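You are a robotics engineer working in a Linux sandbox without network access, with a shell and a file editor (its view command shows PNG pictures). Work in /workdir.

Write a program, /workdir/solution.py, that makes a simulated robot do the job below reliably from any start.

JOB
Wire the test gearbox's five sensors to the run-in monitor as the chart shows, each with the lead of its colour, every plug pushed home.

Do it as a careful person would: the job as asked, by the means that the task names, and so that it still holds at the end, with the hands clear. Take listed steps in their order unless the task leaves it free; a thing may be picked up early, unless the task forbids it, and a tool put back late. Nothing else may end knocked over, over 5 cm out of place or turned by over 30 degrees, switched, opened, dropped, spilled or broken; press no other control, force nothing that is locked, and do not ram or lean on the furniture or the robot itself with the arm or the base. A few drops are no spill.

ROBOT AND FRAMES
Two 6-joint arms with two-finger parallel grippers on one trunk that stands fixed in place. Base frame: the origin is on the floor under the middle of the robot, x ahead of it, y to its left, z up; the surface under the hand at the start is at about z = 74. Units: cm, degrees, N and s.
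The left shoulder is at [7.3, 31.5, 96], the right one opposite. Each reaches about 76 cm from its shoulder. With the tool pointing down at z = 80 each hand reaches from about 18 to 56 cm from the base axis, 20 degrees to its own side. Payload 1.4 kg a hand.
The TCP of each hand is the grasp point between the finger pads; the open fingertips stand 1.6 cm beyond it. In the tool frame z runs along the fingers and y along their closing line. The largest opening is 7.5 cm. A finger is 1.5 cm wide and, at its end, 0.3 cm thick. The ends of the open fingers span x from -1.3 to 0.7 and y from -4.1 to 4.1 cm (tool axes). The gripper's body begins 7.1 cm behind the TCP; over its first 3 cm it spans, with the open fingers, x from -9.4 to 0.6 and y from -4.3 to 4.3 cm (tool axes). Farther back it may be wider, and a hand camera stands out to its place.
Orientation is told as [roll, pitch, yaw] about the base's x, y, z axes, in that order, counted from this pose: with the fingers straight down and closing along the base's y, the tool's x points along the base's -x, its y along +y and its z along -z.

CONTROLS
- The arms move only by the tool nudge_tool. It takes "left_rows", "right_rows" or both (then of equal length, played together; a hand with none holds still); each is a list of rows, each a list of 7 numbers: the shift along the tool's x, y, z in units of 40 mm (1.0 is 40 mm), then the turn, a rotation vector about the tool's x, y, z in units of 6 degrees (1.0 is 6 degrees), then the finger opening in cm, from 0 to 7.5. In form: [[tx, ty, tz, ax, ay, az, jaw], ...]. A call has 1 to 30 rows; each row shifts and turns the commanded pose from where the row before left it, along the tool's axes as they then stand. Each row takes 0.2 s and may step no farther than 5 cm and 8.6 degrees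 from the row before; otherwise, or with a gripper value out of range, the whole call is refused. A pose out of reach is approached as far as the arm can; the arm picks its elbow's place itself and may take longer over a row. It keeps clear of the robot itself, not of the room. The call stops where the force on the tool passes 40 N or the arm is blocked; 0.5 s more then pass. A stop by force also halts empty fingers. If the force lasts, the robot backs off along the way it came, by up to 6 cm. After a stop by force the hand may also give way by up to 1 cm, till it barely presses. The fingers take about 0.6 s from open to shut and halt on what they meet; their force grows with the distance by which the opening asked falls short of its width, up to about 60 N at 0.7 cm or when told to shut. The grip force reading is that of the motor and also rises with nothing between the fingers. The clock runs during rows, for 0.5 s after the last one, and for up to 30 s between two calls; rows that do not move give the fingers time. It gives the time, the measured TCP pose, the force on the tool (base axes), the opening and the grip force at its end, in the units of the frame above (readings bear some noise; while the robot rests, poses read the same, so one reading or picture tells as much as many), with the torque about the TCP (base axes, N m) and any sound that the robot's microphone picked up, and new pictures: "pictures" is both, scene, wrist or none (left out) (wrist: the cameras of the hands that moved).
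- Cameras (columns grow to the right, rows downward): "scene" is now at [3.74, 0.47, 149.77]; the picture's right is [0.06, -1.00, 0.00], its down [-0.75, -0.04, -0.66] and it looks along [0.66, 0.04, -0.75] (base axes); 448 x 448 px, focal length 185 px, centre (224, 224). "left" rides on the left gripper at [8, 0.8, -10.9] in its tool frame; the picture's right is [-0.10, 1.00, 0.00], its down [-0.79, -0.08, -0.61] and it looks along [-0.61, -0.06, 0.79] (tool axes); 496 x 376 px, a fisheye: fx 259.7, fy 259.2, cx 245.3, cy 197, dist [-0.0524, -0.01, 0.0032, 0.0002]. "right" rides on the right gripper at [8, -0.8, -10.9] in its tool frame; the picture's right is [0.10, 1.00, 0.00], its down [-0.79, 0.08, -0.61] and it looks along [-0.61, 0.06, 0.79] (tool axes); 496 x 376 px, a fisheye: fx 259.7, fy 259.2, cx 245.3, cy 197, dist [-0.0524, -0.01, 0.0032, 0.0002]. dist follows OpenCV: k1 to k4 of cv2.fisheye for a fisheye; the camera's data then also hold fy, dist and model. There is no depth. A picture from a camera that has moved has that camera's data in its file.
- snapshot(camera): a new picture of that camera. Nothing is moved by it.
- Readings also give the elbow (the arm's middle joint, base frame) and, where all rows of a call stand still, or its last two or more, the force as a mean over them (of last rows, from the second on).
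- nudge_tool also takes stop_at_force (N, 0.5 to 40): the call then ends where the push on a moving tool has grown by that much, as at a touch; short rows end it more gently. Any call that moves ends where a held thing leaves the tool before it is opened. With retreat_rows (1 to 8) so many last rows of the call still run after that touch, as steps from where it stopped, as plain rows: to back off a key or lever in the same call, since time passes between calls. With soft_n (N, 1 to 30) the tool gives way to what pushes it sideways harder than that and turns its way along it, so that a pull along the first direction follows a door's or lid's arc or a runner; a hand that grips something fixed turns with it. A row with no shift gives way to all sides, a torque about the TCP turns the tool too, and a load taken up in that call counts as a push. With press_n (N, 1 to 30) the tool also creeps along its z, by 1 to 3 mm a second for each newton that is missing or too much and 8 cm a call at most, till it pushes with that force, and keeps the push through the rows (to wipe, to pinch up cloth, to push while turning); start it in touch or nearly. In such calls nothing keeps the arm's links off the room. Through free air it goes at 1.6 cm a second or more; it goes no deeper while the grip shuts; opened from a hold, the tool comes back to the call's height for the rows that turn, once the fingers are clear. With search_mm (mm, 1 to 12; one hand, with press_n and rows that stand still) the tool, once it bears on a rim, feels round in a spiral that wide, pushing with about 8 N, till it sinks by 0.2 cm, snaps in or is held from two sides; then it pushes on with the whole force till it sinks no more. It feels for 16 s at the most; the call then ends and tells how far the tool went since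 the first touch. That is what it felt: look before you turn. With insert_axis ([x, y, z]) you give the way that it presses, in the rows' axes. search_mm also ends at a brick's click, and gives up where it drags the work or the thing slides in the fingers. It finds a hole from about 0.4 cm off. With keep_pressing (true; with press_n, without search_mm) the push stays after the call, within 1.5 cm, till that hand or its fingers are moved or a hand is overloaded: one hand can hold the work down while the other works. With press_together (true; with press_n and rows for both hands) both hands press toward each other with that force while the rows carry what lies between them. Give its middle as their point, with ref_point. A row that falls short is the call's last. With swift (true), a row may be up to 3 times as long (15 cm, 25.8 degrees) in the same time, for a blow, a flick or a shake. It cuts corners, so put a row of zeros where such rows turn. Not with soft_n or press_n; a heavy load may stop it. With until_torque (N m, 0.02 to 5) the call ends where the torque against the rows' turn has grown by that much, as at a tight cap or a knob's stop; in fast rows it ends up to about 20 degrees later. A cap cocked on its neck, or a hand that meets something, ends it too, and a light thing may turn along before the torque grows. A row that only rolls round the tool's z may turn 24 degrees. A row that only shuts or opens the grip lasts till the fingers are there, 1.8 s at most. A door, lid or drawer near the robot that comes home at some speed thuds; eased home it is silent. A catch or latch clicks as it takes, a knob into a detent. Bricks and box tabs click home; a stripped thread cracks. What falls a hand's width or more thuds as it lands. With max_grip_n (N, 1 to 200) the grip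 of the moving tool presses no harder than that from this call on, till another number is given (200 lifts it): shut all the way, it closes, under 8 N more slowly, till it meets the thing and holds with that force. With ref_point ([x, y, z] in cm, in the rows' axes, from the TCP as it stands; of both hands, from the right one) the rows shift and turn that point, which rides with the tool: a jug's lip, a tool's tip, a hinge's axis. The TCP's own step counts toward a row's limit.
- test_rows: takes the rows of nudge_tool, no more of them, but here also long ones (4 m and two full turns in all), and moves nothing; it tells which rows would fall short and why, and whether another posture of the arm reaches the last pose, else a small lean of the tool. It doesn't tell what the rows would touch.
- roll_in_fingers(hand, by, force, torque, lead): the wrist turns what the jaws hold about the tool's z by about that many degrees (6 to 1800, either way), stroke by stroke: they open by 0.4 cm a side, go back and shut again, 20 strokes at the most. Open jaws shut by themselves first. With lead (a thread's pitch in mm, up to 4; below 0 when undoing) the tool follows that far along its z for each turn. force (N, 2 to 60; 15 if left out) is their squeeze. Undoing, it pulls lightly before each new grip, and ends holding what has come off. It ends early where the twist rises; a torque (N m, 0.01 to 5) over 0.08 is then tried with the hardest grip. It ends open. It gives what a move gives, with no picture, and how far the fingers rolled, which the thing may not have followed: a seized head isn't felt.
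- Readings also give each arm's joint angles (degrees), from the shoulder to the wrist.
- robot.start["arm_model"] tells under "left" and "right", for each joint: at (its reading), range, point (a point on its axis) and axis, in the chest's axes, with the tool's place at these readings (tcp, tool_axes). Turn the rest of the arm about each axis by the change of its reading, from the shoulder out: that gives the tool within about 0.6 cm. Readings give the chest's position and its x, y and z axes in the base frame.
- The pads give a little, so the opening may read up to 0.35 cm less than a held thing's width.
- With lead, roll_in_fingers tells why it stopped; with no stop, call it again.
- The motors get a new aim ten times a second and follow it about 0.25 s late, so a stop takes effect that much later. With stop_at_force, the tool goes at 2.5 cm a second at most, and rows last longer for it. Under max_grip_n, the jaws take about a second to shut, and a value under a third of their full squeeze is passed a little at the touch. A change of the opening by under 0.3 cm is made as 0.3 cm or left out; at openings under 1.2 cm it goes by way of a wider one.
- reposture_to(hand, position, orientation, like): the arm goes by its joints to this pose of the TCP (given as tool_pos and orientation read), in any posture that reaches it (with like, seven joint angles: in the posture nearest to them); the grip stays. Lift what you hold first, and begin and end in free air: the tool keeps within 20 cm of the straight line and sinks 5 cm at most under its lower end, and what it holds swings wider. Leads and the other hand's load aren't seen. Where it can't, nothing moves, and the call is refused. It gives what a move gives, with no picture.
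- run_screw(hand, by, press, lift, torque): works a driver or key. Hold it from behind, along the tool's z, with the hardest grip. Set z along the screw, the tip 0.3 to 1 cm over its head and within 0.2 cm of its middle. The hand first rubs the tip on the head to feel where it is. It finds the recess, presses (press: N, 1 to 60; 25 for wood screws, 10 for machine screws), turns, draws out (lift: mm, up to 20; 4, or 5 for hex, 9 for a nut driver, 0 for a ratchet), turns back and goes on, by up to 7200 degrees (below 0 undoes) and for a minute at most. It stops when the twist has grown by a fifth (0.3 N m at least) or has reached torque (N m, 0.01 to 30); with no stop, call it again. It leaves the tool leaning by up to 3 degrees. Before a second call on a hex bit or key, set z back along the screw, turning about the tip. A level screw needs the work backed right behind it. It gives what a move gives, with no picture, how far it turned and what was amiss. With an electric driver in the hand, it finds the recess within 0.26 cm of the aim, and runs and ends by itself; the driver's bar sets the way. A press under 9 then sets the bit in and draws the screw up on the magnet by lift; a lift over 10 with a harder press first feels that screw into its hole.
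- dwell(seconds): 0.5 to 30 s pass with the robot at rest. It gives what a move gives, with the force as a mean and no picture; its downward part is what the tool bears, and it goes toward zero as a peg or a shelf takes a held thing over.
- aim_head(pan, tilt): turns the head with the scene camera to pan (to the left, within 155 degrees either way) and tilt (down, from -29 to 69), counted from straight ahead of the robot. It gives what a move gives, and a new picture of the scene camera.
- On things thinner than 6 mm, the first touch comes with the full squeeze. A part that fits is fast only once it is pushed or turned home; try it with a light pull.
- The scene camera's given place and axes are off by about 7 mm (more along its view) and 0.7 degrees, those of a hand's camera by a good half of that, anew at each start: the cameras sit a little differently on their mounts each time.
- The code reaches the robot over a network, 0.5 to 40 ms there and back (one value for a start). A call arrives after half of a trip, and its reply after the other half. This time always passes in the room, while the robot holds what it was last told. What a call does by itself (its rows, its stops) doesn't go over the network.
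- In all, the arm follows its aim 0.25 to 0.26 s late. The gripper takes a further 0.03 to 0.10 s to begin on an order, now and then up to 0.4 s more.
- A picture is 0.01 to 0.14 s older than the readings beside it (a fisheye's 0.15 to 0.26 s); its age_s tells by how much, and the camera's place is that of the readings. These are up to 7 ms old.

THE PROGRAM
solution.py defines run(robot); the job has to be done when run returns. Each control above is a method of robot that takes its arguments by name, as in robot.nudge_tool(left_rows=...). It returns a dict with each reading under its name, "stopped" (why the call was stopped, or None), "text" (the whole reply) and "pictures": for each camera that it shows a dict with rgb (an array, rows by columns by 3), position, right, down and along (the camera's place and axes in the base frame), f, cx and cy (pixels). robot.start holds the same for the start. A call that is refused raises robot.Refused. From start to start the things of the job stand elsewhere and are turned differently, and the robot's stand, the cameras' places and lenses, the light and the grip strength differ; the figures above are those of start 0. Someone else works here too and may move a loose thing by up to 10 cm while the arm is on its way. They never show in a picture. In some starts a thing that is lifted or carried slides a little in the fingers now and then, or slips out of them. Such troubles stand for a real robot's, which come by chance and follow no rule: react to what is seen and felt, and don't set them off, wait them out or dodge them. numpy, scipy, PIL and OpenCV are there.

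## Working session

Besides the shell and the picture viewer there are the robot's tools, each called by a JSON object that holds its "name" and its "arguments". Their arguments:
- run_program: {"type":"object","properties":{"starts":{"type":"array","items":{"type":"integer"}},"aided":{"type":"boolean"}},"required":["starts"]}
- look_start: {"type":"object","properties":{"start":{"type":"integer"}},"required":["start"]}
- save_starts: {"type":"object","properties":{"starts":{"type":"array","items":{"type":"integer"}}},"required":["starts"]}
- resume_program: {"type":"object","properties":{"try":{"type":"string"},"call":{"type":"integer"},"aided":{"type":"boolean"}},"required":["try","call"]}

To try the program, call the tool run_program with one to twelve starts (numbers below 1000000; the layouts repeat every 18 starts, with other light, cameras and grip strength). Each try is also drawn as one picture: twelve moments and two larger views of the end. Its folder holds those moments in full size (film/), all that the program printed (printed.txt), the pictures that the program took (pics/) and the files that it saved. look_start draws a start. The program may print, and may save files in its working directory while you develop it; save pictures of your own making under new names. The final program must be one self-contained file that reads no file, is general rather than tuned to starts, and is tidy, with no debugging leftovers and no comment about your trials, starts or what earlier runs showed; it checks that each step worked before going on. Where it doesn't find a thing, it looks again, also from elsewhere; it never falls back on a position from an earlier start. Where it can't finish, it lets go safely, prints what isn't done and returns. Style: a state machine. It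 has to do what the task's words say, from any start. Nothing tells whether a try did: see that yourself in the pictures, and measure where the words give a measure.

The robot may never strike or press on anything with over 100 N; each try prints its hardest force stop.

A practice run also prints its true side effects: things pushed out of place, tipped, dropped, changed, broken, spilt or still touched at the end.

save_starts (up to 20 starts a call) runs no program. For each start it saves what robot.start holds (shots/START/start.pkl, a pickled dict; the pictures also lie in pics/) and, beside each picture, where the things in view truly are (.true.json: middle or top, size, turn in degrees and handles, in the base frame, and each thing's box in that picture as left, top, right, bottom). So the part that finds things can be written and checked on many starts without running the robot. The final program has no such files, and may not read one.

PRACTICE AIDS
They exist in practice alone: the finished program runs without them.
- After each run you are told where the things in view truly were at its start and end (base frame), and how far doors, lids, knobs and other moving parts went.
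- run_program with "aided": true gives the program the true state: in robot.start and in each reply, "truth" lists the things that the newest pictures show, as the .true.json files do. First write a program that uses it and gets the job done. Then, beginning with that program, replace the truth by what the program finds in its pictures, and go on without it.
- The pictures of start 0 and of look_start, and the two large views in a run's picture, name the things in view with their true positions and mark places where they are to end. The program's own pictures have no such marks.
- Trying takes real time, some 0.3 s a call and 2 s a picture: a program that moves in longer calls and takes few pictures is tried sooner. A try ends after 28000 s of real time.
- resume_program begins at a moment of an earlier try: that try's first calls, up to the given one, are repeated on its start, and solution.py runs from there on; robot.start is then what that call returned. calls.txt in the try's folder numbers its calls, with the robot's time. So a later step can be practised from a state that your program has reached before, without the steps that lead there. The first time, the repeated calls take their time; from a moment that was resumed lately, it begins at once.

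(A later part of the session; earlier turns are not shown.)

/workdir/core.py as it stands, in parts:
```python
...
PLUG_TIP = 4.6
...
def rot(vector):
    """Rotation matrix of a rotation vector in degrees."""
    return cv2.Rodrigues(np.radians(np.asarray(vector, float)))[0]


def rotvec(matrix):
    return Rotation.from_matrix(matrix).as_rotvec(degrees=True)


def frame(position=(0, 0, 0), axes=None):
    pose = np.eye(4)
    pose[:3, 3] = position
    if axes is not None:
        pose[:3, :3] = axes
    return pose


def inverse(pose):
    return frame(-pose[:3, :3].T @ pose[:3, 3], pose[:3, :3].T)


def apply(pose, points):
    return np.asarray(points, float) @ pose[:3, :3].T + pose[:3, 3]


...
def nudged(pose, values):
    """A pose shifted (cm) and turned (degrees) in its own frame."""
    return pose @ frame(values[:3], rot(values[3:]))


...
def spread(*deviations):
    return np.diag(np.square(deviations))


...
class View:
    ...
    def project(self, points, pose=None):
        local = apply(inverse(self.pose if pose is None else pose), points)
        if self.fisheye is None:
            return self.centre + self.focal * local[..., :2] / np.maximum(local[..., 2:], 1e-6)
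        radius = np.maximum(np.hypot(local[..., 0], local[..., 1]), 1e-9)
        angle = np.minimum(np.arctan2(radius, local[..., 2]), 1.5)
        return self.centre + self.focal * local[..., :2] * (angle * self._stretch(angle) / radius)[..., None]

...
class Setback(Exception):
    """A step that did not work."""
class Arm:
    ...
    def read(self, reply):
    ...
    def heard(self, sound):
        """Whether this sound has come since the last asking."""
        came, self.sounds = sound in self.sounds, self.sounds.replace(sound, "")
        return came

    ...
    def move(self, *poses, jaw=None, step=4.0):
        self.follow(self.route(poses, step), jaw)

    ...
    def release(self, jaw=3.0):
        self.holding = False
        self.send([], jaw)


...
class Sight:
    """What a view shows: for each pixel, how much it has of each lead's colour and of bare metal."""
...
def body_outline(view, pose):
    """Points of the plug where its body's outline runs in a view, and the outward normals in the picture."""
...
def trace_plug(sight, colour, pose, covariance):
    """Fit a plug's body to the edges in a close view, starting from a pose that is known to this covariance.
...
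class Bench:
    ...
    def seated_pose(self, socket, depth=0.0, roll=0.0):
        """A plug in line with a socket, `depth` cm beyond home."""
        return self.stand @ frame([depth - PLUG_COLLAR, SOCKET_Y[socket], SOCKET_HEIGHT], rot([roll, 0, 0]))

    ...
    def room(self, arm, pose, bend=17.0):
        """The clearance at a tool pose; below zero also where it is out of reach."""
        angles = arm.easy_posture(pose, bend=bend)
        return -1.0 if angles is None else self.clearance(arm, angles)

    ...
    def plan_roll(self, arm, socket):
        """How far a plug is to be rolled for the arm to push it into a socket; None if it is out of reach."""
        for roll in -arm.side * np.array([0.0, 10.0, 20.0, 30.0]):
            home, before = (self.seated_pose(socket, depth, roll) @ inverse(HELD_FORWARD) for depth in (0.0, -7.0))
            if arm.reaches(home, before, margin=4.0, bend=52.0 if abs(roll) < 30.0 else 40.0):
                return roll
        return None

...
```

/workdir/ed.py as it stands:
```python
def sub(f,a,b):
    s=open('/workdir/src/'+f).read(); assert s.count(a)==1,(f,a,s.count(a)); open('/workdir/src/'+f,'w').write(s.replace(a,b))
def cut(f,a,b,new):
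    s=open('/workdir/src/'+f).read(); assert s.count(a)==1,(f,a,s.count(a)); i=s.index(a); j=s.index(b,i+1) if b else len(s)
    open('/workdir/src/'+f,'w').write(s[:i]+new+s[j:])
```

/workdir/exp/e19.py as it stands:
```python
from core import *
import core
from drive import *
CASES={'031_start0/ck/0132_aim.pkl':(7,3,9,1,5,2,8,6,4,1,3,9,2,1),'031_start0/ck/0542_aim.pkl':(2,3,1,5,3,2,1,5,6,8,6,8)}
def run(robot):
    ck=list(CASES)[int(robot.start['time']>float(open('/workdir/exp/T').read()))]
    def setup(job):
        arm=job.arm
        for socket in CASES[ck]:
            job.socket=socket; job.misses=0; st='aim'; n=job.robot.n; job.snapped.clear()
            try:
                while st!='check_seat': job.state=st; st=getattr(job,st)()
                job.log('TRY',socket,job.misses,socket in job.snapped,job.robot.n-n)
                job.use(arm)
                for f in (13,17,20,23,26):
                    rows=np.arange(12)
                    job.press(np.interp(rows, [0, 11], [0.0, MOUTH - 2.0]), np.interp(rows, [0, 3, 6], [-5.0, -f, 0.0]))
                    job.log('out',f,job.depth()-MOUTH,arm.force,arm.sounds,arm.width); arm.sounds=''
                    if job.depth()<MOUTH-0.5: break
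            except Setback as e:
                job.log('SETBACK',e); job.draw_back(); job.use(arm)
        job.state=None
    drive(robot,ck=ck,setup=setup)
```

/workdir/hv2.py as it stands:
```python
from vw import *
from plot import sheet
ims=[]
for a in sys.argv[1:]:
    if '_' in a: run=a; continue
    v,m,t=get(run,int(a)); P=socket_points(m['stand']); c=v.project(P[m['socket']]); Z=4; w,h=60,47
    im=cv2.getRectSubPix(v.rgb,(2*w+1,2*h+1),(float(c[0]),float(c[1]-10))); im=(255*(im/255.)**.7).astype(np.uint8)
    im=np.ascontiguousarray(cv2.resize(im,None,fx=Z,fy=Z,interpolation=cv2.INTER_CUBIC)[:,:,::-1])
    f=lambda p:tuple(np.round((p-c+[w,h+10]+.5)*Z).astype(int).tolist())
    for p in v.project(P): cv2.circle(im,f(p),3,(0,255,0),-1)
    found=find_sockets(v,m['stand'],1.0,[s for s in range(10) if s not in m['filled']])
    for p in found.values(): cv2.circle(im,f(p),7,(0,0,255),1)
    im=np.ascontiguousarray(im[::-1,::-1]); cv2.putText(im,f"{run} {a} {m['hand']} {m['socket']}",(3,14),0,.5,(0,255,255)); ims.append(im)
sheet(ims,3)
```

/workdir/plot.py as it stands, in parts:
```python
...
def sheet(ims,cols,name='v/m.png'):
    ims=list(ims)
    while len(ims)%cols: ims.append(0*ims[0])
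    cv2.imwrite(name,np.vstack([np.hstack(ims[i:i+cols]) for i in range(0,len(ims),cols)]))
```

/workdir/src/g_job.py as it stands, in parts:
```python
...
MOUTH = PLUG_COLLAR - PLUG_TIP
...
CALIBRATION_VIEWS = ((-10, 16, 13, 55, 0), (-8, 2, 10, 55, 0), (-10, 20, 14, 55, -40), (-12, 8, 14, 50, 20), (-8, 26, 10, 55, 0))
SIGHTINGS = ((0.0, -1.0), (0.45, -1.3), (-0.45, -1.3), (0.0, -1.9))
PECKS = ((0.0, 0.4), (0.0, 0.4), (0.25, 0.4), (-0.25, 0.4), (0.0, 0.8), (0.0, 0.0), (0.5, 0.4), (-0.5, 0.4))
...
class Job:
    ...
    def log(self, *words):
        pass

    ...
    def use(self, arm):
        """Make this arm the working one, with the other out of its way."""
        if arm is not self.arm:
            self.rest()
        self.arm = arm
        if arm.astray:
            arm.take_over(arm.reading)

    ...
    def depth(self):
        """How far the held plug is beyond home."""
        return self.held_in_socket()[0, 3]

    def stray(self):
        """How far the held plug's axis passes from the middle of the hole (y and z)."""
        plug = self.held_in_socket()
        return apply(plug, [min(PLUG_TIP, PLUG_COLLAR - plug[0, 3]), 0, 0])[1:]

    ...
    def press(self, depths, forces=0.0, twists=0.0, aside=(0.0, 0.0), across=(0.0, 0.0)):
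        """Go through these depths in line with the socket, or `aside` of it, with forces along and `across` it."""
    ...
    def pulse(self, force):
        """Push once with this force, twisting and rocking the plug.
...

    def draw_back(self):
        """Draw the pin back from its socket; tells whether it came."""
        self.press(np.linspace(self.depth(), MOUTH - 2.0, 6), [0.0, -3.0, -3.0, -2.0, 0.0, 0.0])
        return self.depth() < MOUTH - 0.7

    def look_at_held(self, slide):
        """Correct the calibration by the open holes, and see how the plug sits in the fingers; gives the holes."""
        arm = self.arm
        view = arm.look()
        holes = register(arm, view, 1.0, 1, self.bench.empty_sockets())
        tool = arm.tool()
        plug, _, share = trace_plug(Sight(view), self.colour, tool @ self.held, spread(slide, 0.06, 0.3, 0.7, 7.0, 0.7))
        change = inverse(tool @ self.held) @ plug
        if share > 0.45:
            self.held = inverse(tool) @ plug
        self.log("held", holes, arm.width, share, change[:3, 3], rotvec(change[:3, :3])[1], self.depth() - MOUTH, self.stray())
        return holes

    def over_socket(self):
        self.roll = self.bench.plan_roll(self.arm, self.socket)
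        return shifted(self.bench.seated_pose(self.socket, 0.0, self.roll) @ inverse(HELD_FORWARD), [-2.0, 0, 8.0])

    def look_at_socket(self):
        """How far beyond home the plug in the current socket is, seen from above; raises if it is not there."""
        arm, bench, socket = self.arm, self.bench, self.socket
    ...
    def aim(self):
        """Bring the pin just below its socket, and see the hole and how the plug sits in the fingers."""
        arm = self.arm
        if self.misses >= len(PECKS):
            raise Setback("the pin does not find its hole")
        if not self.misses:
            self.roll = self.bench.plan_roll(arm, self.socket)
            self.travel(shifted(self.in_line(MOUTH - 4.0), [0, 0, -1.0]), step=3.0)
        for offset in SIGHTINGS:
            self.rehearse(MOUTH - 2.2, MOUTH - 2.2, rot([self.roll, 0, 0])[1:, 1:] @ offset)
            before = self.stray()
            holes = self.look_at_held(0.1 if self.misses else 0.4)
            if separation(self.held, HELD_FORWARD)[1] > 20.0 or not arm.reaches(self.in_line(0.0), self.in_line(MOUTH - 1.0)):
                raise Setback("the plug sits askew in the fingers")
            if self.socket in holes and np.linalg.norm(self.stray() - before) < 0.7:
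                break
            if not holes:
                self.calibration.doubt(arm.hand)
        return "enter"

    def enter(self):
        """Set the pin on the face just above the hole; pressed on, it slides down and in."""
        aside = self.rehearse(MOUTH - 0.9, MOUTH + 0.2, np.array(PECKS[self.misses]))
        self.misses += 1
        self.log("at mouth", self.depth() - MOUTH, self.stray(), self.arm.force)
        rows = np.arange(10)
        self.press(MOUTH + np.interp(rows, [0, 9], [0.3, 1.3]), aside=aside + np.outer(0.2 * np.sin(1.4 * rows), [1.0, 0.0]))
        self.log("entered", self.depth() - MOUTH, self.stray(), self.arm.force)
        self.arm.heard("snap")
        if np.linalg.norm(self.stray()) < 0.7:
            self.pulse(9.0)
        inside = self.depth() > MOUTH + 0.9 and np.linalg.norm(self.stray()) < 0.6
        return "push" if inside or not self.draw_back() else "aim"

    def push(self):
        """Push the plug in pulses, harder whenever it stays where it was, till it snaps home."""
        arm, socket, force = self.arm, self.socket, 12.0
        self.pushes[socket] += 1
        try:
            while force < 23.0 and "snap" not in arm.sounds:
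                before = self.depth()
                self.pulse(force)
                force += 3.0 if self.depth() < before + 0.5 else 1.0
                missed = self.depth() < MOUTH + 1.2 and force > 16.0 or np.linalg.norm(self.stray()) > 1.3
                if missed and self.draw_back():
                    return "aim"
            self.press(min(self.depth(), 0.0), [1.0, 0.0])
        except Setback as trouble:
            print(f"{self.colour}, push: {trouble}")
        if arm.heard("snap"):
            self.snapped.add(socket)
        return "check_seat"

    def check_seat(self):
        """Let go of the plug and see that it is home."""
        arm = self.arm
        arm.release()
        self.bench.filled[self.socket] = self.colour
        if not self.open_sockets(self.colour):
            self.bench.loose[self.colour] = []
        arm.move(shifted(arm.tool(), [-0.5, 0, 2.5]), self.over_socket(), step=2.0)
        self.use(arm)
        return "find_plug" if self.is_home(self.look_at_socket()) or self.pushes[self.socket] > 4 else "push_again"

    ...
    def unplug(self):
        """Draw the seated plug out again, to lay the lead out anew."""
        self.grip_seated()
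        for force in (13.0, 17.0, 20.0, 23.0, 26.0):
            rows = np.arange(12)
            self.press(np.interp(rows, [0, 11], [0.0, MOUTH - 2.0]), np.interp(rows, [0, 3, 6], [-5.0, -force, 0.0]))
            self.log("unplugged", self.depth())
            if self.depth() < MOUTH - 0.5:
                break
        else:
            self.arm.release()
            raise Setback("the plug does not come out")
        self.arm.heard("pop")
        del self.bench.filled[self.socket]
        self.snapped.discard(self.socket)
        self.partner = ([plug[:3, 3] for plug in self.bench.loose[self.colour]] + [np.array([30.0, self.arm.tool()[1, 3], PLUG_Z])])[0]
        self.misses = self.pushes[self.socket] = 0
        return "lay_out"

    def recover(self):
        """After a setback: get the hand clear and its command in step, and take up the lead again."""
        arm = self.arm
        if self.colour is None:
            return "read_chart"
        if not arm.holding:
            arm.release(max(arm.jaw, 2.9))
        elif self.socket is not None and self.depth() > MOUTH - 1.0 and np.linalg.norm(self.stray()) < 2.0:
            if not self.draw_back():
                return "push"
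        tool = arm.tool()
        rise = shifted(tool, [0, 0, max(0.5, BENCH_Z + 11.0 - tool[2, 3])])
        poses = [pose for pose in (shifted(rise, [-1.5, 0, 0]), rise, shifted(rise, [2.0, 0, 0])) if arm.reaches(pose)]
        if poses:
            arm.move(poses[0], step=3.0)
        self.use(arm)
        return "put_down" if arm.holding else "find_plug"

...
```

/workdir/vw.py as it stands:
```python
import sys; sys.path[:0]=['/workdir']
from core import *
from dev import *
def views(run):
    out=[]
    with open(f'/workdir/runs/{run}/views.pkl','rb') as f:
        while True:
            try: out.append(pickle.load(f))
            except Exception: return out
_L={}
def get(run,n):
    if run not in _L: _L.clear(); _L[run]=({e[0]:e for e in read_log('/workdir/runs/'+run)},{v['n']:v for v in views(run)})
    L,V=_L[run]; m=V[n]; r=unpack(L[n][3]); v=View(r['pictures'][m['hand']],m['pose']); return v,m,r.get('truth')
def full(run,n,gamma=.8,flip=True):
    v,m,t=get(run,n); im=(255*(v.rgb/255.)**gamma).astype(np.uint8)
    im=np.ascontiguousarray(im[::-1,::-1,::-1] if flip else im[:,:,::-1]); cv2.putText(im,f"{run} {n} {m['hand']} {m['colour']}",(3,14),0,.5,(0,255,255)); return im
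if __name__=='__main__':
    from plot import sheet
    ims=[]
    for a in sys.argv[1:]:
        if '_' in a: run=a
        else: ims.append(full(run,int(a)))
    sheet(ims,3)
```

View /workdir/v/m.png

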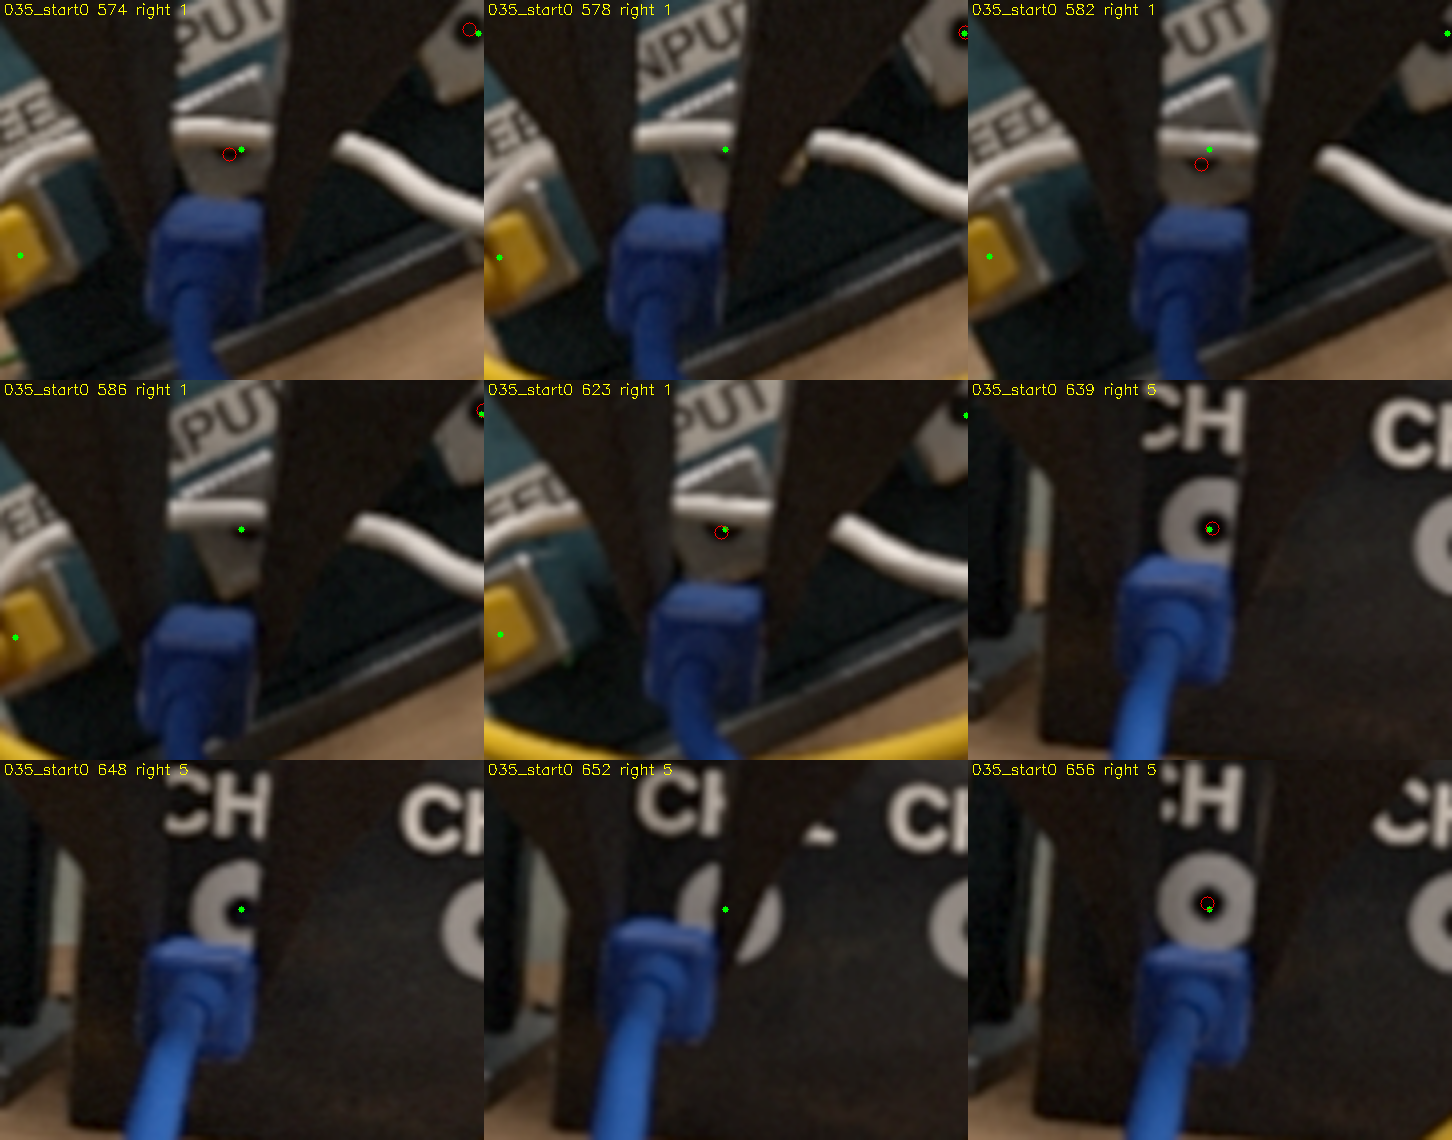

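```bash
cd /workdir && python - <<'E'
from ed import *
sub('g_job.py','SIGHTINGS = ((0.0, -1.0), (0.45, -1.3), (-0.45, -1.3), (0.0, -1.9))','SIGHTINGS = ((0.3, -1.0), (0.7, -1.3), (0.3, -1.9))')
sub('g_job.py','rot([self.roll, 0, 0])[1:, 1:] @ offset)','rot([self.roll, 0, 0])[1:, 1:] @ np.multiply(offset, [arm.side, 1.0]))')
cut('g_job.py','    def draw_back','    def look_at_held','''    def draw_back(self):
        """Draw the pin back from its socket, in ever harder tugs; tells whether it came."""
        rows = np.arange(10)
        for force in (3.0, 8.0, 13.0, 16.0, 19.0, 22.0, 25.0):
            self.press(np.interp(rows, [1, 9], [self.depth(), MOUTH - 2.0]), np.interp(rows, [0, 2, 3, 6], [0.0, -force, -force, 0.0]),
                       -self.arm.side * np.interp(rows, [0, 3, 6], [0.0, 7.0, 0.0]))
            self.log("drawn", force, self.depth() - MOUTH)
            if self.depth() < MOUTH - 0.7:
                self.snapped.discard(self.socket)
                self.arm.heard("pop")
                return True
        return False

    def shed(self):
        """Dip the pin, back off and rise, so that a lead that lies across it slides off."""
        arm, poses = self.arm, []
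        for back, rise, dip in ((3.0, 0.5, 25.0), (6.0, 2.0, 40.0), (6.0, 10.0, 40.0), (4.0, 10.0, 20.0), (3.0, 7.0, 0.0)):
            plug = nudged(self.bench.seated_pose(self.socket, MOUTH - back), [0, 0, rise, 0, dip, 0])
            poses.append(plug @ frame(axes=rot([self.roll, 0, 0])) @ inverse(self.held))
        poses = [pose for pose in poses if self.bench.room(arm, pose) > 0.3]
        if poses:
            arm.move(*poses, step=2.5)

''')
cut('g_job.py','        self.arm.heard("snap")\n        if np.linalg','    def check_seat','''        self.arm.heard("snap")
        return "push" if np.linalg.norm(self.stray()) < 0.8 or not self.draw_back() else "aim"

    def push(self):
        """Push the plug in pulses, harder each time, till it snaps home."""
        arm, socket = self.arm, self.socket
        try:
            for force in PUSHES:
                self.pulse(force)
                if "snap" in arm.sounds:
                    break
                missed = self.depth() < MOUTH + 0.06 * force - 0.2 or np.linalg.norm(self.stray()) > 1.0
                if missed and self.draw_back():
                    return "aim"
            self.press(min(self.depth(), 0.0), [1.0, 0.0])
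        except Setback as trouble:
            print(f"{self.colour}, push: {trouble}")
        self.pushes[socket] += 1
        if arm.heard("snap"):
            self.snapped.add(socket)
        elif self.pushes[socket] % 2 == 0 and self.depth() < -0.3 and arm.holding and self.draw_back():
            self.bench.filled.pop(socket, None)
            self.use(arm)
            self.shed()
            self.misses = 0
            return "aim"
        return "check_seat"

''')
sub('g_job.py','JAWS =','PUSHES = (12.0, 15.0, 17.0, 19.0, 21.0, 23.0)\nJAWS =')
cut('g_job.py','        for force in (13.0, 17.0, 20.0, 23.0, 26.0):','        self.partner = ([plug','''        if not self.draw_back():
            self.arm.release()
            raise Setback("the plug does not come out")
        del self.bench.filled[self.socket]
''')
sub('g_job.py','''        if not self.misses:
            self.roll = self.bench.plan_roll(arm, self.socket)
''','''        if self.misses == 3:
            self.shed()
        if self.misses in (0, 3):
            self.roll = self.bench.plan_roll(arm, self.socket)
''')
E
./build.sh; python - <<'E'
import re
s=open('/workdir/exp/e19.py').read()
a=s.index('                for f in (13'); b=s.index('            except Setback')
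s=s[:a]+'                job.draw_back()\n'+s[b:]
s=s.replace("st='aim';","st='aim'; job.pushes[socket]=0;").replace("CASES={","CASES={").replace("'031_start0/ck/0542_aim.pkl':(2,3,1,5,3,2,1,5,6,8,6,8)","'031_start10/ck/0430_aim.pkl':(2,3,5,8,9,4,8,2,9,5,3,4)")
open('/workdir/exp/e19.py','w').write(s)
E
ls runs/031_start10/ck | grep aim; grep -E "seat|lead " runs/031_start10/dev.txt | cut -c1-100 | head -40
```

```text
0091_aim.pkl
0155_aim.pkl
0198_aim.pkl
0273_aim.pkl
0284_aim.pkl
0325_aim.pkl
0420_aim.pkl
0431_aim.pkl
0457_aim.pkl
0527_aim.pkl
0583_aim.pkl
0595_aim.pkl
54 lead yellow [[-99.47,yellow],[0.69,red],[0.83,blue],[1.01,green],[20.53,white]]
111 seat 0 [1,2,3] -0.21 0.76 0.98  T [32.4, -0.6, 74.8]/38/90 [48.0, 32.8, 79.0]/0/91
148 seat 0 [1,2,3] -0.13 0.76 0.98  T [34.3, 3.1, 74.8]/36/90 [48.0, 32.8, 79.0]/0/91
171 seat 0 [1,2,3] -0.74 0.94 0.99  T [31.1, 2.8, 74.8]/38/90 [47.4, 32.8, 79.0]/0/91
174 seat 0 [1,2,3] -0.62 0.97 0.99  T [31.1, 2.8, 74.8]/38/90 [47.4, 32.8, 79.0]/0/91
184 seat 0 [1,2,3] -0.07 0.82 0.98  T [31.1, 2.8, 74.8]/38/90 [48.0, 32.8, 79.0]/0/91
224 seat 7 [5,6,4,8,9] -1.07 1.00 1.00  T [47.0, -8.4, 79.0]/-181/91 [48.0, 32.8, 79.0]/0/90
229 seat 7 [5,6,4,8,9] -1.07 0.99 0.99  T [47.0, -8.4, 79.0]/-181/91 [48.0, 32.8, 79.0]/0/90
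237 seat 7 [8,9,6,5,4] -0.06 1.00 0.98  T [48.0, -8.4, 79.0]/-180/91 [48.0, 32.8, 79.0]/0/90
237 lead red [[0.70,red],[0.93,blue],[1.03,green],[20.92,white]]
299 seat 1 [4,3,2] -1.09 0.98 0.99  T [46.8, 27.6, 79.0]/1/90 [28.7, -17.4, 74.8]/-248/90
304 seat 1 [2,3,4] -1.15 1.00 0.98  T [46.8, 27.6, 79.0]/1/90
343 seat 6 [5,4,3,8,9] 0.01 0.76 0.73  T [46.8, 27.6, 79.0]/1/91 [48.0, -3.2, 79.0]/4/90
343 lead green [[1.29,blue],[0.83,green],[20.27,white]]
404 lead blue [[0.93,blue],[220.69,green],[20.26,white]]
446 seat 2 [5,4,3] -0.06 0.90 1.00  T [32.8, -14.8, 74.7]/-121/90 [48.0, 22.2, 79.0]/-181/90
474 seat 8 [9,5] -0.06 0.99 1.00  T [48.0, -13.6, 79.0]/54/91 [48.0, 22.2, 79.0]/-180/90
474 lead white [[220.69,green],[20.26,white]]
543 seat 4 [3,5] -0.15 0.96 0.99  T [44.7, 51.6, 74.7]/-107/90 [48.0, 11.0, 79.0]/0/91
611 seat 9 [5] 0.05 0.85 0.94  T [48.0, -18.8, 79.0]/1/90 [48.0, 11.0, 79.0]/0/90
611 lead green [[220.12,green]]
653 seat 9 [] -0.09 1.00 0.97  T [48.0, -18.8, 79.0]/1/90 [48.0, 11.0, 79.0]/0/90
656 seat 8 [5] 0.07 0.97 1.00  T [48.0, -13.6, 79.0]/33/90 [48.0, 22.2, 79.0]/-181/90
659 seat 7 [5] 0.06 0.77 0.98  T [48.0, -8.4, 79.0]/-180/90 [48.0, 32.8, 79.0]/0/90
662 seat 6 [5,3] 0.04 0.75 0.71  T [46.8, 27.6, 79.0]/1/91 [48.0, -3.2, 79.0]/-3/90
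666 seat 4 [3,5] -0.07 0.93 0.98  T [48.0, -18.8, 79.0]/1/90 [48.0, 11.0, 79.0]/0/90
669 seat 2 [3] -0.06 0.96 1.00  T [48.0, -13.6, 79.0]/33/90 [48.0, 22.2, 79.0]/-181/90
672 seat 1 [3] -1.25 1.00 0.98  T [46.8, 27.6, 79.0]/1/91 [48.0, -3.2, 79.0]/-3/90
675 seat 1 [3] -1.22 1.00 0.98  T [46.8, 27.6, 79.0]/1/91 [48.0, -3.2, 79.0]/-3/90
684 seat 1 [3] -0.69 0.96 0.99  T [47.4, 27.6, 79.0]/0/91 [48.0, -3.2, 79.0]/-3/90
687 seat 1 [3] -0.56 0.96 0.99  T [47.4, 27.6, 79.0]/0/91 [48.0, -3.2, 79.0]/-3/90
695 seat 1 [3] -0.16 0.98 0.98  T [47.9, 27.6, 79.0]/0/91 [48.0, -3.2, 79.0]/-4/90
698 seat 0 [3] -0.05 0.90 0.99  T [48.0, -8.4, 79.0]/-180/90 [48.0, 32.8, 79.0]/0/90
699 !! Not done: the green lead is not home in OUTPUT; the green lead is not home in CH 1
```

```bash
cd /workdir && sed -i "s#031_start10/ck/0430#031_start10/ck/0420#; s#031_start0/ck/0132#031_start6/ck/0123#; s#(2,3,5,8,9,4,8,2,9,5,3,4)#(2,3,4,5,8,9,8,9,5,4,3,2)#" exp/e19.py; grep -E "^ *(420)\b" runs/031_start10/calls.txt | cut -c1-100; echo 400 > exp/T
```

```text
420 716.2 s nudge_tool
```

{"name": "resume_program", "arguments": {"try": "031_start6", "call": 123, "aided": true}}

```text
start 6: the program ran to its end; ended at 955 s after 275 calls; force stops 1, the hardest at 43 N; side effects: rig yellow lead b is still touched; picture: runs/036_start6/film.png
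truly, at the start (base frame, cm): yellow lead middle [49.3, -33.5, 74.3]; yellow plug middle [35.8, -21.6, 74.7], turned -124.0 degrees; yellow plug middle [33.1, -25.6, 74.7], turned -124.0 degrees; red lead middle [63.5, 52.0, 74.4]; red plug middle [46.2, 48.9, 74.7], turned -66.0 degrees; red plug middle [46.6, 45.5, 74.7], turned -76.0 degrees; blue lead middle [62.5, -33.7, 74.3]; blue plug middle [47.8, -42.9, 74.7], turned -59.0 degrees; blue plug middle [50.3, -47.0, 74.7], turned -59.0 degrees; green lead middle [55.3, 35.6, 74.3]; green plug middle [40.3, 35.5, 74.7], turned -116.0 degrees; green plug middle [38.2, 31.2, 74.7], turned -116.0 degrees; white lead middle [52.4, 49.5, 74.3]; white plug middle [34.4, 51.4, 74.7], turned -87.0 degrees; white plug middle [34.6, 46.6, 74.7], turned -88.0 degrees
truly, at the end (base frame, cm): yellow lead middle [29.7, 27.3, 74.5]; yellow plug middle [48.0, 27.8, 79.0], turned 90.0 degrees; yellow plug middle [43.5, 22.8, 78.6], turned -123.0 degrees; red lead middle [63.5, 52.0, 74.4]; red plug middle [46.2, 48.9, 74.7], turned -66.0 degrees; red plug middle [46.6, 45.5, 74.7], turned -76.0 degrees; blue lead middle [62.4, -33.6, 74.3]; blue plug middle [47.8, -42.9, 74.7], turned -57.0 degrees; blue plug middle [50.3, -47.0, 74.7], turned -59.0 degrees; green lead middle [54.3, 37.9, 74.4]; green plug middle [40.2, 35.5, 74.7], turned -115.0 degrees; green plug middle [36.4, 41.3, 74.7], turned -132.0 degrees; white lead middle [52.4, 49.5, 74.3]
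396 yellow, push: stopped in row 18 (left hand): the force on the tool passed its limit at 43 N (the readings are 
398 END None 1 {'yellow': 1, 'red': 0, 'blue': 0, 'green': 0, 'white': 0, None: 0} 398 calls 0 s 7 cpu
```

{"name": "resume_program", "arguments": {"try": "031_start10", "call": 420, "aided": true}}

```text
start 10: the program ran to its end; ended at 1052 s after 132 calls; force stops 0; side effects: rig green lead a on the floor; rig green lead b on the floor; rig blue lead b is still touched; picture: runs/037_start10/film.png
truly, at the start (base frame, cm): yellow lead middle [58.0, -28.0, 74.7]; yellow plug middle [42.4, -22.8, 74.7], turned -77.0 degrees; yellow plug middle [43.5, -27.5, 74.7], turned -77.0 degrees; red lead middle [63.1, 52.7, 74.4]; red plug middle [45.3, 55.9, 74.7], turned -98.0 degrees; red plug middle [45.3, 51.0, 74.7], turned -91.0 degrees; blue lead middle [57.9, -33.3, 74.5]; blue plug middle [41.3, -40.3, 74.7], turned -59.0 degrees; blue plug middle [43.7, -44.4, 74.7], turned -60.0 degrees; green lead middle [56.0, 42.2, 74.3]; green plug middle [41.2, 38.5, 74.7], turned -96.0 degrees; green plug middle [41.7, 33.1, 74.7], turned -92.0 degrees; white lead middle [54.3, 55.9, 74.3]; white plug middle [36.6, 59.8, 74.7], turned -94.0 degrees; white plug middle [36.4, 54.9, 74.7], turned -94.0 degrees
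truly, at the end (base frame, cm): yellow lead middle [39.0, 11.9, 77.2]; yellow plug middle [48.0, -8.4, 79.0], turned -90.0 degrees; yellow plug middle [48.0, 32.8, 79.0], turned 90.0 degrees; red lead middle [32.8, 11.3, 76.9]; red plug middle [46.8, 27.6, 79.0], turned 91.0 degrees; red plug middle [48.0, -3.2, 79.0], turned 85.0 degrees; blue lead middle [27.2, 5.0, 73.5]; blue plug middle [43.0, 22.1, 79.2], turned -93.0 degrees; green lead middle [24.0, 57.4, 0.4]; green plug middle [10.4, 54.8, 1.1], turned -138.0 degrees; green plug middle [33.5, 45.5, 0.7], turned 52.0 degrees; white lead middle [54.3, 55.9, 74.3]; white plug middle [36.6, 59.8, 74.7], turned -94.0 degrees; white plug middle [36.4, 54.9, 74.7], turned -94.0 degrees
552 END None 4 {'yellow': 4, 'red': 2, 'blue': 0, 'green': 11, 'white': 0, None: 0} 552 calls 0 s 3 cpu
```

```bash
cd /workdir && cat > sm1.py <<'E'
import sys,re
for r in sys.argv[1:]:
    o=''
    for l in open(f'runs/{r}/dev.txt'):
        w=l.split()
        if w[1]=='held': o+=' h' if True else ''
        elif w[1]=='entered': o+=f' E{w[2]}'
        elif w[1]=='pushed': o+=f' {w[2][:2]}:{w[3]}'+('*' if 'snap' in l else '')
        elif w[1]=='drawn': o+=f' d{w[2][:-3]}'
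        elif w[1] in('TRY','SETBACK','!!'): print(l.strip()[:70],'|',o); o=''
E
python sm1.py 036_start6 037_start10
```

```text
134 TRY 7 1 True 11 |  h E0.85 12:-1.32 15:-0.30*
148 TRY 3 1 True 11 |  d3 d8 d13 h E0.73 12:-1.40 15:-0.32*
160 TRY 9 1 True 11 |  d3 h E0.85 12:-1.32 15:-0.29*
172 TRY 1 1 True 11 |  d3 h E0.80 12:-1.32 15:-0.34*
250 SETBACK the pin does not find its hole |  d3 h E0.29 12:-2.52 d3 h E-0.19 12:-2.58 d3 d8 h E-0.29 12:-3.23 d3 h E-0.20 12:-2.70 d3 d8 h E0.32 12:-2.31 15:-2.30 d3 h E-0.31 d3 h E-0.26 12:-3.20 d3 h E-0.31 d3
263 TRY 2 1 True 12 |  d3 h E0.52 12:-1.71 15:-0.93 17:-0.53*
276 TRY 8 1 True 12 |  d3 h E0.39 12:-2.14 15:-1.80 17:-0.75*
293 TRY 6 1 True 12 |  d3 d8 d13 d16 d19 h E0.60 12:-1.80 15:-0.97 17:-0.46*
313 TRY 4 1 True 14 |  d3 d8 d13 d16 d19 d22 h E0.47 12:-2.07 15:-1.78 17:-1.53 19:-0.72 21:-0.50*
329 TRY 1 1 True 12 |  d3 d8 d13 d16 h E0.41 12:-1.76 15:-1.09 17:-0.60*
350 TRY 3 2 True 20 |  d3 h E0.17 d3 h E0.46 12:-1.86 15:-1.20 17:-0.60*
370 TRY 9 1 True 16 |  d3 d8 d13 d16 h h E0.57 12:-1.87 15:-0.99 17:-0.51*
383 TRY 2 1 True 12 |  d3 h E0.76 12:-1.65 15:-0.94 17:-0.62*
396 !! yellow, push: stopped in row 18 (left hand): the force on the t |  d3 h E0.53 12:-1.80 15:-1.37 17:-0.76
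396 TRY 1 1 True 12 | 
398 !! END None 1 {'yellow': 1, 'red': 0, 'blue': 0, 'green': 0, 'whit |  d3
431 TRY 2 1 True 11 |  h E0.01 12:-1.47 15:-0.00*
445 TRY 3 1 True 11 |  d3 d8 d13 h E0.70 12:-1.25 15:-0.11*
460 TRY 4 1 True 11 |  d3 d8 d13 d16 h E0.68 12:-1.39 15:-0.27*
475 TRY 5 1 True 11 |  d3 d8 d13 d16 h E0.73 12:-1.45 15:-0.34*
490 TRY 8 1 True 11 |  d3 d8 d13 d16 h E0.44 12:-1.46 15:-0.13*
504 TRY 9 1 True 11 |  d3 d8 d13 h E0.49 12:-1.29 15:-0.10*
519 TRY 8 1 True 12 |  d3 d8 d13 h E0.23 12:-1.45 15:-0.91 17:0.12*
527 SETBACK the plug sits askew in the fingers |  d3 d8 d13 h
533 SETBACK the plug sits askew in the fingers |  d3 h
539 SETBACK the plug sits askew in the fingers |  d3 h
545 SETBACK the plug sits askew in the fingers |  d3 h
551 SETBACK the plug sits askew in the fingers |  d3 h
552 !! END None 4 {'yellow': 4, 'red': 2, 'blue': 0, 'green': 11, 'whi |  d3
```

```bash
cd /workdir && sed -n '/^17[3-9] /,/^22[0-9] /p' runs/036_start6/dev.txt | cut -c1-150 | head -48; sed -n '/^51[0-9] /,/^53[4-9] /p' runs/037_start10/dev.txt | cut -c1-150 | head -20; python hv2.py 036_start6 177 187 198 207 218 228 037_start10 512 527 533
```

```text
173 drawn 3.00 -2.21
175 rehearsed -2.24 [ 0.43 -0.98]
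178 held [2,1,3,4,5,6,7,8,9] 1.40 0.74 [-0.19  0.01 -0.13] -6.98 -2.41 [ 0.4  -0.78]  T [48.0, 27.8, 79.0]/0/90 [43.1, -2.6, 77.7]/-238/89
179 rehearsed -0.98 [-0.    0.29]
180 at mouth 0.09 [-0.07  0.5 ] [-2.8  4.3  0.1]
181 entered 0.29 [-0.02  0.64] [-3.8 -1.2  1.6]
182 pushed 12.00 -2.52 [0.   0.39] [-9.5  4.4  3.7] 
183 drawn 3.00 -1.52
184 rehearsed -2.09 [ 0.25 -0.99]
187 held [3,2,4,1,5,6,7,8,9] 1.40 0.79 [-0.01 -0.   -0.  ] -0.60 -2.12 [ 0.52 -0.95]  T [48.0, 27.8, 79.0]/0/90 [43.4, -2.5, 77.8]/-262/83
188 rehearsed -0.91 [0.01 0.45]
189 at mouth -0.35 [0.   0.32] [-4.6  4.   1.7]
190 entered -0.19 [0.03 0.46] [-5.6 -0.3  3.8]
191 pushed 12.00 -2.58 [-0.04  0.44] [-7.3  4.6  1.7] 
192 drawn 3.00 0.18
193 drawn 8.00 -1.99
194 rehearsed -2.12 [ 0.13 -0.96]
197 held [2,1,3,4,5,6,7,8,9] 1.40 0.77 [0.   0.01 0.02] 0.76 -2.14 [ 0.5  -1.07]  T [48.0, 27.8, 79.0]/0/90 [43.4, -2.5, 77.8]/-263/83
198 rehearsed -0.75 [0.17 0.52]
199 at mouth -0.44 [ 0.42 -0.09] [-4.7  2.5  0.9]
200 entered -0.29 [ 0.33 -0.43] [-1.8 -2.   0.4]
201 pushed 12.00 -3.23 [ 0.63 -0.36] [-7.5  4.7  1.3] 
202 drawn 3.00 -1.92
206 rehearsed -2.27 [ 0.4  -1.09]
209 held [5,6,4,7,3,8,2,9,1] 1.40 0.80 [-0.01 -0.   -0.02] -1.31 -2.23 [ 0.19 -0.78]  T [48.0, 27.8, 79.0]/0/90 [43.3, -2.8, 77.9]/-260/83
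210 rehearsed -0.88 [-0.33  0.4 ]
211 at mouth -0.36 [-0.05  0.42] [-5.1  3.1  3.6]
212 entered -0.20 [-0.02  0.58] [-6.3  0.2  4.2]
213 pushed 12.00 -2.70 [-0.22  0.48] [-8.   3.   0.9] 
214 drawn 3.00 0.13
215 drawn 8.00 -1.67
216 rehearsed -2.31 [ 0.45 -1.07]
219 held [2,1,3,4,5,6,7,8,9] 1.40 0.72 [0.   0.   0.02] 0.91 -2.06 [ 0.33 -1.1 ]  T [48.0, 27.8, 79.0]/0/90 [43.5, -2.7, 77.8]/-259/82
220 rehearsed -1.02 [-0.    0.76]
512 held [9,8,5,4] 1.38 0.93 [ 0.27  0.02 -0.16] -2.65 -2.08 [-0.26 -1.1 ]  T [31.4, -21.5, 74.7]/-244/90 [42.9, -13.9, 77.8]/-262/93
513 rehearsed -1.18 [0.17 0.23]
514 at mouth -0.06 [-0.16  0.4 ] [-3.4 -1.4 -0.9]
515 entered 0.23 [ 0.22 -0.01] [-3.1 -2.7 -0.7]
516 pushed 12.00 -1.45 [0.44 0.33] [-6.6 -3.   0.6] 
517 pushed 15.00 -0.91 [0.12 0.18] [-7.4 -2.2  0.9] 
518 pushed 17.00 0.12 [0.19 0.25] [-5.2 -1.7 -1.9] snap
519 TRY 8 1 True 12
520 drawn 3.00 2.66
521 drawn 8.00 1.98
522 drawn 13.00 -2.13
524 rehearsed -2.47 [-0.31 -1.  ]
527 held [9,8] 1.37 0.91 [0.14 0.01 0.02] -5.60 -2.11 [-0.2  -0.53]  T [31.9, -21.5, 74.8]/-239/91 [42.8, -19.0, 78.2]/-263/96
527 SETBACK the plug sits askew in the fingers
528 drawn 3.00 -2.49
530 rehearsed -2.44 [-0.41 -1.06]
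533 held [4,3,5,2,8,9] 1.37 0.95 [-0.01  0.    0.01] 0.02 -2.43 [-0.4  -0.94]  T [31.7, -21.7, 74.7]/-244/90 [42.5, 1.6, 78.1]/-254/91
533 SETBACK the plug sits askew in the fingers
534 drawn 3.00 -2.15Traceback (most recent call last):
  File "/workdir/hv2.py", line 6, in <module>
    v,m,t=get(run,int(a)); P=socket_points(m['stand']); c=v.project(P[m['socket']]); Z=4; w,h=60,47
          ~~~^^^^^^^^^^^^
  File "/workdir/vw.py", line 13, in get
    L,V=_L[run]; m=V[n]; r=unpack(L[n][3]); v=View(r['pictures'][m['hand']],m['pose']); return v,m,r.get('truth')
                   ~^^^
KeyError: 177
```

```bash
cd /workdir && cat ev3.py | head -60; cat > hv3.py <<'E'
from vw import *
from plot import sheet
ims=[]
def draw(v,poses,Z=5,w=48,h=42):
    c=v.project(poses[0][:3,3])
    im=cv2.getRectSubPix(v.rgb,(2*w+1,2*h+1),(float(c[0]),float(c[1]))); im=(255*(im/255.)**.8).astype(np.uint8)
    im=np.ascontiguousarray(cv2.resize(im,None,fx=Z,fy=Z,interpolation=cv2.INTER_CUBIC)[:,:,::-1])
    f=lambda p:tuple(np.round((p-c+[w,h]+.5)*Z).astype(int).tolist())
    for pose,col in zip(poses,[(0,255,0),(0,0,255),(255,0,0)]):
        for p in v.project(apply(pose,body_outline(v,pose)[0])): cv2.circle(im,f(p),1,col,-1)
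        cv2.circle(im,f(v.project(apply(pose,[PLUG_TIP,0,0]))),3,col,1); cv2.circle(im,f(v.project(apply(pose,[-2.8,0,0]))),3,col,1)
    return np.ascontiguousarray(im[::-1,::-1])
if __name__=='__main__':
  for a in sys.argv[1:]:
    if '_' in a: run=a; continue
    v,m,t=get(run,int(a)); p0=m['tool']@m['held']
    p1,_,share=trace_plug(Sight(v),m['colour'],p0,spread(.4,0.06,0.3,0.7,7.0,0.7))
    im=draw(v,[p0,p1]); cv2.putText(im,f"{run} {a} {share:.2f} {rotvec((inverse(p0)@p1)[:3,:3])[1]:.1f}",(3,14),0,.5,(0,255,255)); ims.append(im)
  sheet(ims,3)
E
python hv3.py 036_start6 178 187 166 034_start0 235 244 253
```

```text
import sys; sys.path[:0]=['/workdir']
from core import *
import pickle
O=pickle.load(open('/tmp/ev2o.pkl','rb'))
def ev(name,score,n=8,show=False):
    E=[]
    for run,k,colour,tip,R in O:
        R=[r for r in R[:n] if r]; r=max(R,key=score); e=apply(r['pose'],[4.6,0,0])[2]-tip; E.append(e)
        if show and abs(e)>.3: print(run,k,colour,round(e,2),round(r['good'].mean(),2),np.round([apply(q['pose'],[4.6,0,0])[2]-tip for q in R],2))
    E=np.array(E); print(name,len(E),'mean %.3f med %.3f std %.3f'%(E.mean(),np.median(abs(E)),E.std()),(abs(E)>.3).sum(),(abs(E)>.5).sum())
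def sc(w,p=0.015,d=0,rel=False,wo=0):
    def f(r):
        lvl=max(np.percentile(r['ins'][:3],75),.1) if rel else 1
        bare=np.mean(1-ramp(r['ins'][d]/lvl,.1,.5)); out=np.mean(ramp(r['ins'][4]/lvl,.5,.9))
        return r['good'].mean()-w*bare-wo*out-p*r['prior']
    return f
for w in (0,.3,.5,1):
  for rel in (False,True):
    for p in (.015,.03):
      for wo in (0,.5): ev(f'w{w} rel{rel} p{p} wo{wo}',sc(w,p,0,rel,wo))
ev('x',sc(.5,.03,0,True),10,True)
```

View /workdir/v/m.png

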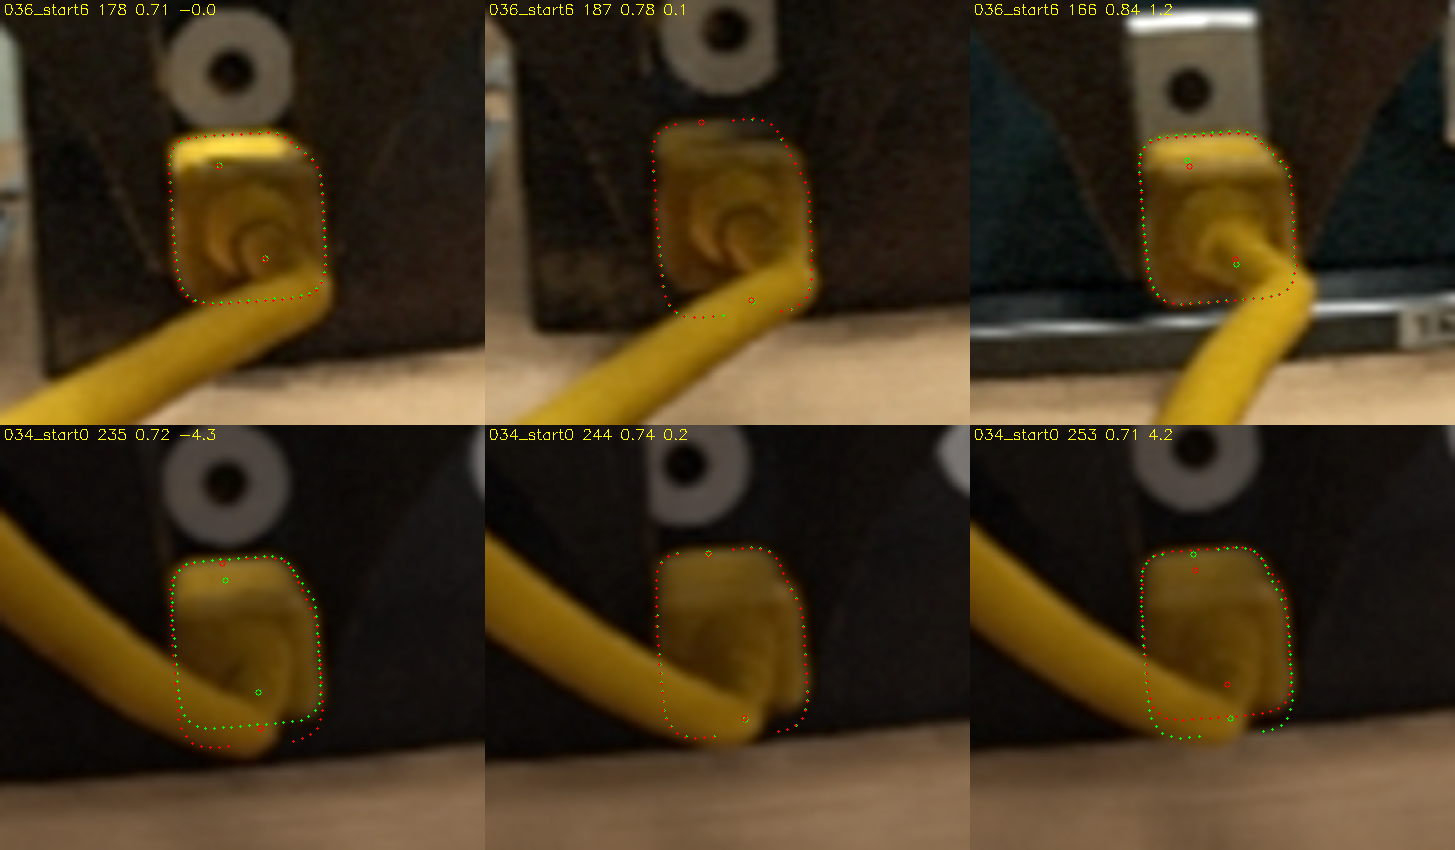

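```bash
cd /workdir && cat ev2.py; python - <<'E'
from vw import *
v,m,t=get('036_start6',187); print([x for x in t if 'yellow plug' in x['name']])
E
```

```text
import sys; sys.path[:0]=['/workdir','/tmp']
from vw import *
import core, pickle, os
def cases():
    if os.path.exists('/tmp/ev2.pkl'): return pickle.load(open('/tmp/ev2.pkl','rb'))
    C=[]
    for run in ('029_start0','024_start0','024_start1','024_start2'):
        V=[v for v in views(run) if v['caller']=='look_at_held']
        if run[:3]=='029': V=V[::2]
        for m in V:
            v,m,t=get(run,m['n'])
            found=find_sockets(v,m['stand'],1.0,[s for s in range(10) if s not in m['filled']])
            if len(found)<2: continue
            P=socket_points(m['stand'])[list(found)]; px=np.array(list(found.values()))
            x,_=least_squares(lambda x:(v.project(P,nudged(m['pose'],x))-px).ravel()/.3,np.zeros(6),np.linalg.inv(spread(.3,.3,.3,.5,.5,.5)))
            v.pose=nudged(m['pose'],x); tool=v.pose@inverse(m['pose'])@m['tool']
            prior=tool@m['held']
            T=[q for q in t if q['name']==m['colour']+' plug']
            if not T: continue
            q=min(T,key=lambda q:np.linalg.norm(np.array(q['centre'])-prior[:3,3]))
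            if np.linalg.norm(np.array(q['centre'])-prior[:3,3])>4: continue
            tip=q['centre'][2]+4.6*np.sin(np.radians(q['tilt']-90))
            pitch=np.degrees(np.arcsin(prior[2,0])); good=nudged(prior,[0,0,0,0,pitch-(q['tilt']-90),0]); good[2,3]=q['centre'][2]
            C.append((run,m['n'],m['colour'],v,good,tip))
    pickle.dump(C,open('/tmp/ev2.pkl','wb')); return C
def trace(sight, colour, pose, covariance):
    view, root = sight.view, np.linalg.cholesky(covariance)
    rgb, own = view.rgb.astype(np.float32), sight.own(colour, pose)
    def pixels_at(values, points):
        return view.project(apply(nudged(pose, root @ values), points))
    def slopes(values, points, normals):
        here = pixels_at(values, points)
        return np.array([((pixels_at(values + 1e-3 * e, points) - here) * normals).sum(1) for e in np.eye(6)]).T * 1e3
    def fit(values, reaches):
        for reach in reaches:
            points, normals = body_outline(view, nudged(pose, root @ values))
            if len(points) < 12: return None
            edges, clear = find_edges(rgb, own, pixels_at(values, points), normals, reach)
            slope = slopes(values, points, normals)
            for _ in range(3):
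                error = ((pixels_at(values, points) - edges) * normals).sum(1)
                weight = clear / (1.0 + (error / (0.3 * reach)) ** 2) ** 2 / (0.3 * reach) ** 2
                normal = slope.T @ (slope * weight[:, None]) + np.eye(6)
                values = values - np.linalg.solve(normal, slope.T @ (weight * error) + values)
        good=ramp(clear, 0.05, 0.3) * (1.0 - ramp(np.abs(error), 0.7, 1.7))
        px=pixels_at(values, points)
        ins=np.array([lookup(own,(px-d*normals)[None])[0] for d in (2.,3.5,5.,-2.,-3.5,-5)])
        return dict(good=good,ins=ins,prior=values@values,pose=nudged(pose,root@values),normals=normals)
    points, normals = body_outline(view, pose)
    ways = np.linalg.svd(slopes(np.zeros(6), points, normals), full_matrices=False)[2]
    starts = [np.zeros(6), *ways[:2], *-ways[:2], 2.0 * ways[0], -2.0 * ways[0]]
    return [fit(start, (8.0, 6.0, 4.0, 2.5, 2.5)) for start in starts] + [fit(np.zeros(6), (3.0, 2.5, 2.5))]+[fit(k*ways[1], (8.0, 6.0, 4.0, 2.5, 2.5)) for k in(2,-2)]
if __name__=='__main__':
    rng=np.random.default_rng(0); out=[]
    for run,n,colour,v,good,tip in cases():
        s=Sight(v)
        for k in range(2):
            noisy=nudged(good,rng.normal(size=6)*[.2,.02,.12,0,3,0])
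            out.append((run,n,colour,tip,[r for r in trace(s,colour,noisy,spread(0.4,0.06,0.3,0.7,7.0,0.7))]))
    pickle.dump(out,open('/tmp/ev2o.pkl','wb'))
[{'name': 'yellow plug', 'centre': [48.0, 27.8, 79.0], 'size': [1.5, 1.5, 6.0], 'yaw': 90.0, 'tilt': 90, 'foot_top_z': [78.2, 79.8]}, {'name': 'yellow plug', 'centre': [43.4, -2.5, 77.8], 'size': [1.5, 1.5, 6.0], 'yaw': -172.0, 'tilt': 83, 'foot_top_z': [76.7, 79.0]}]
```

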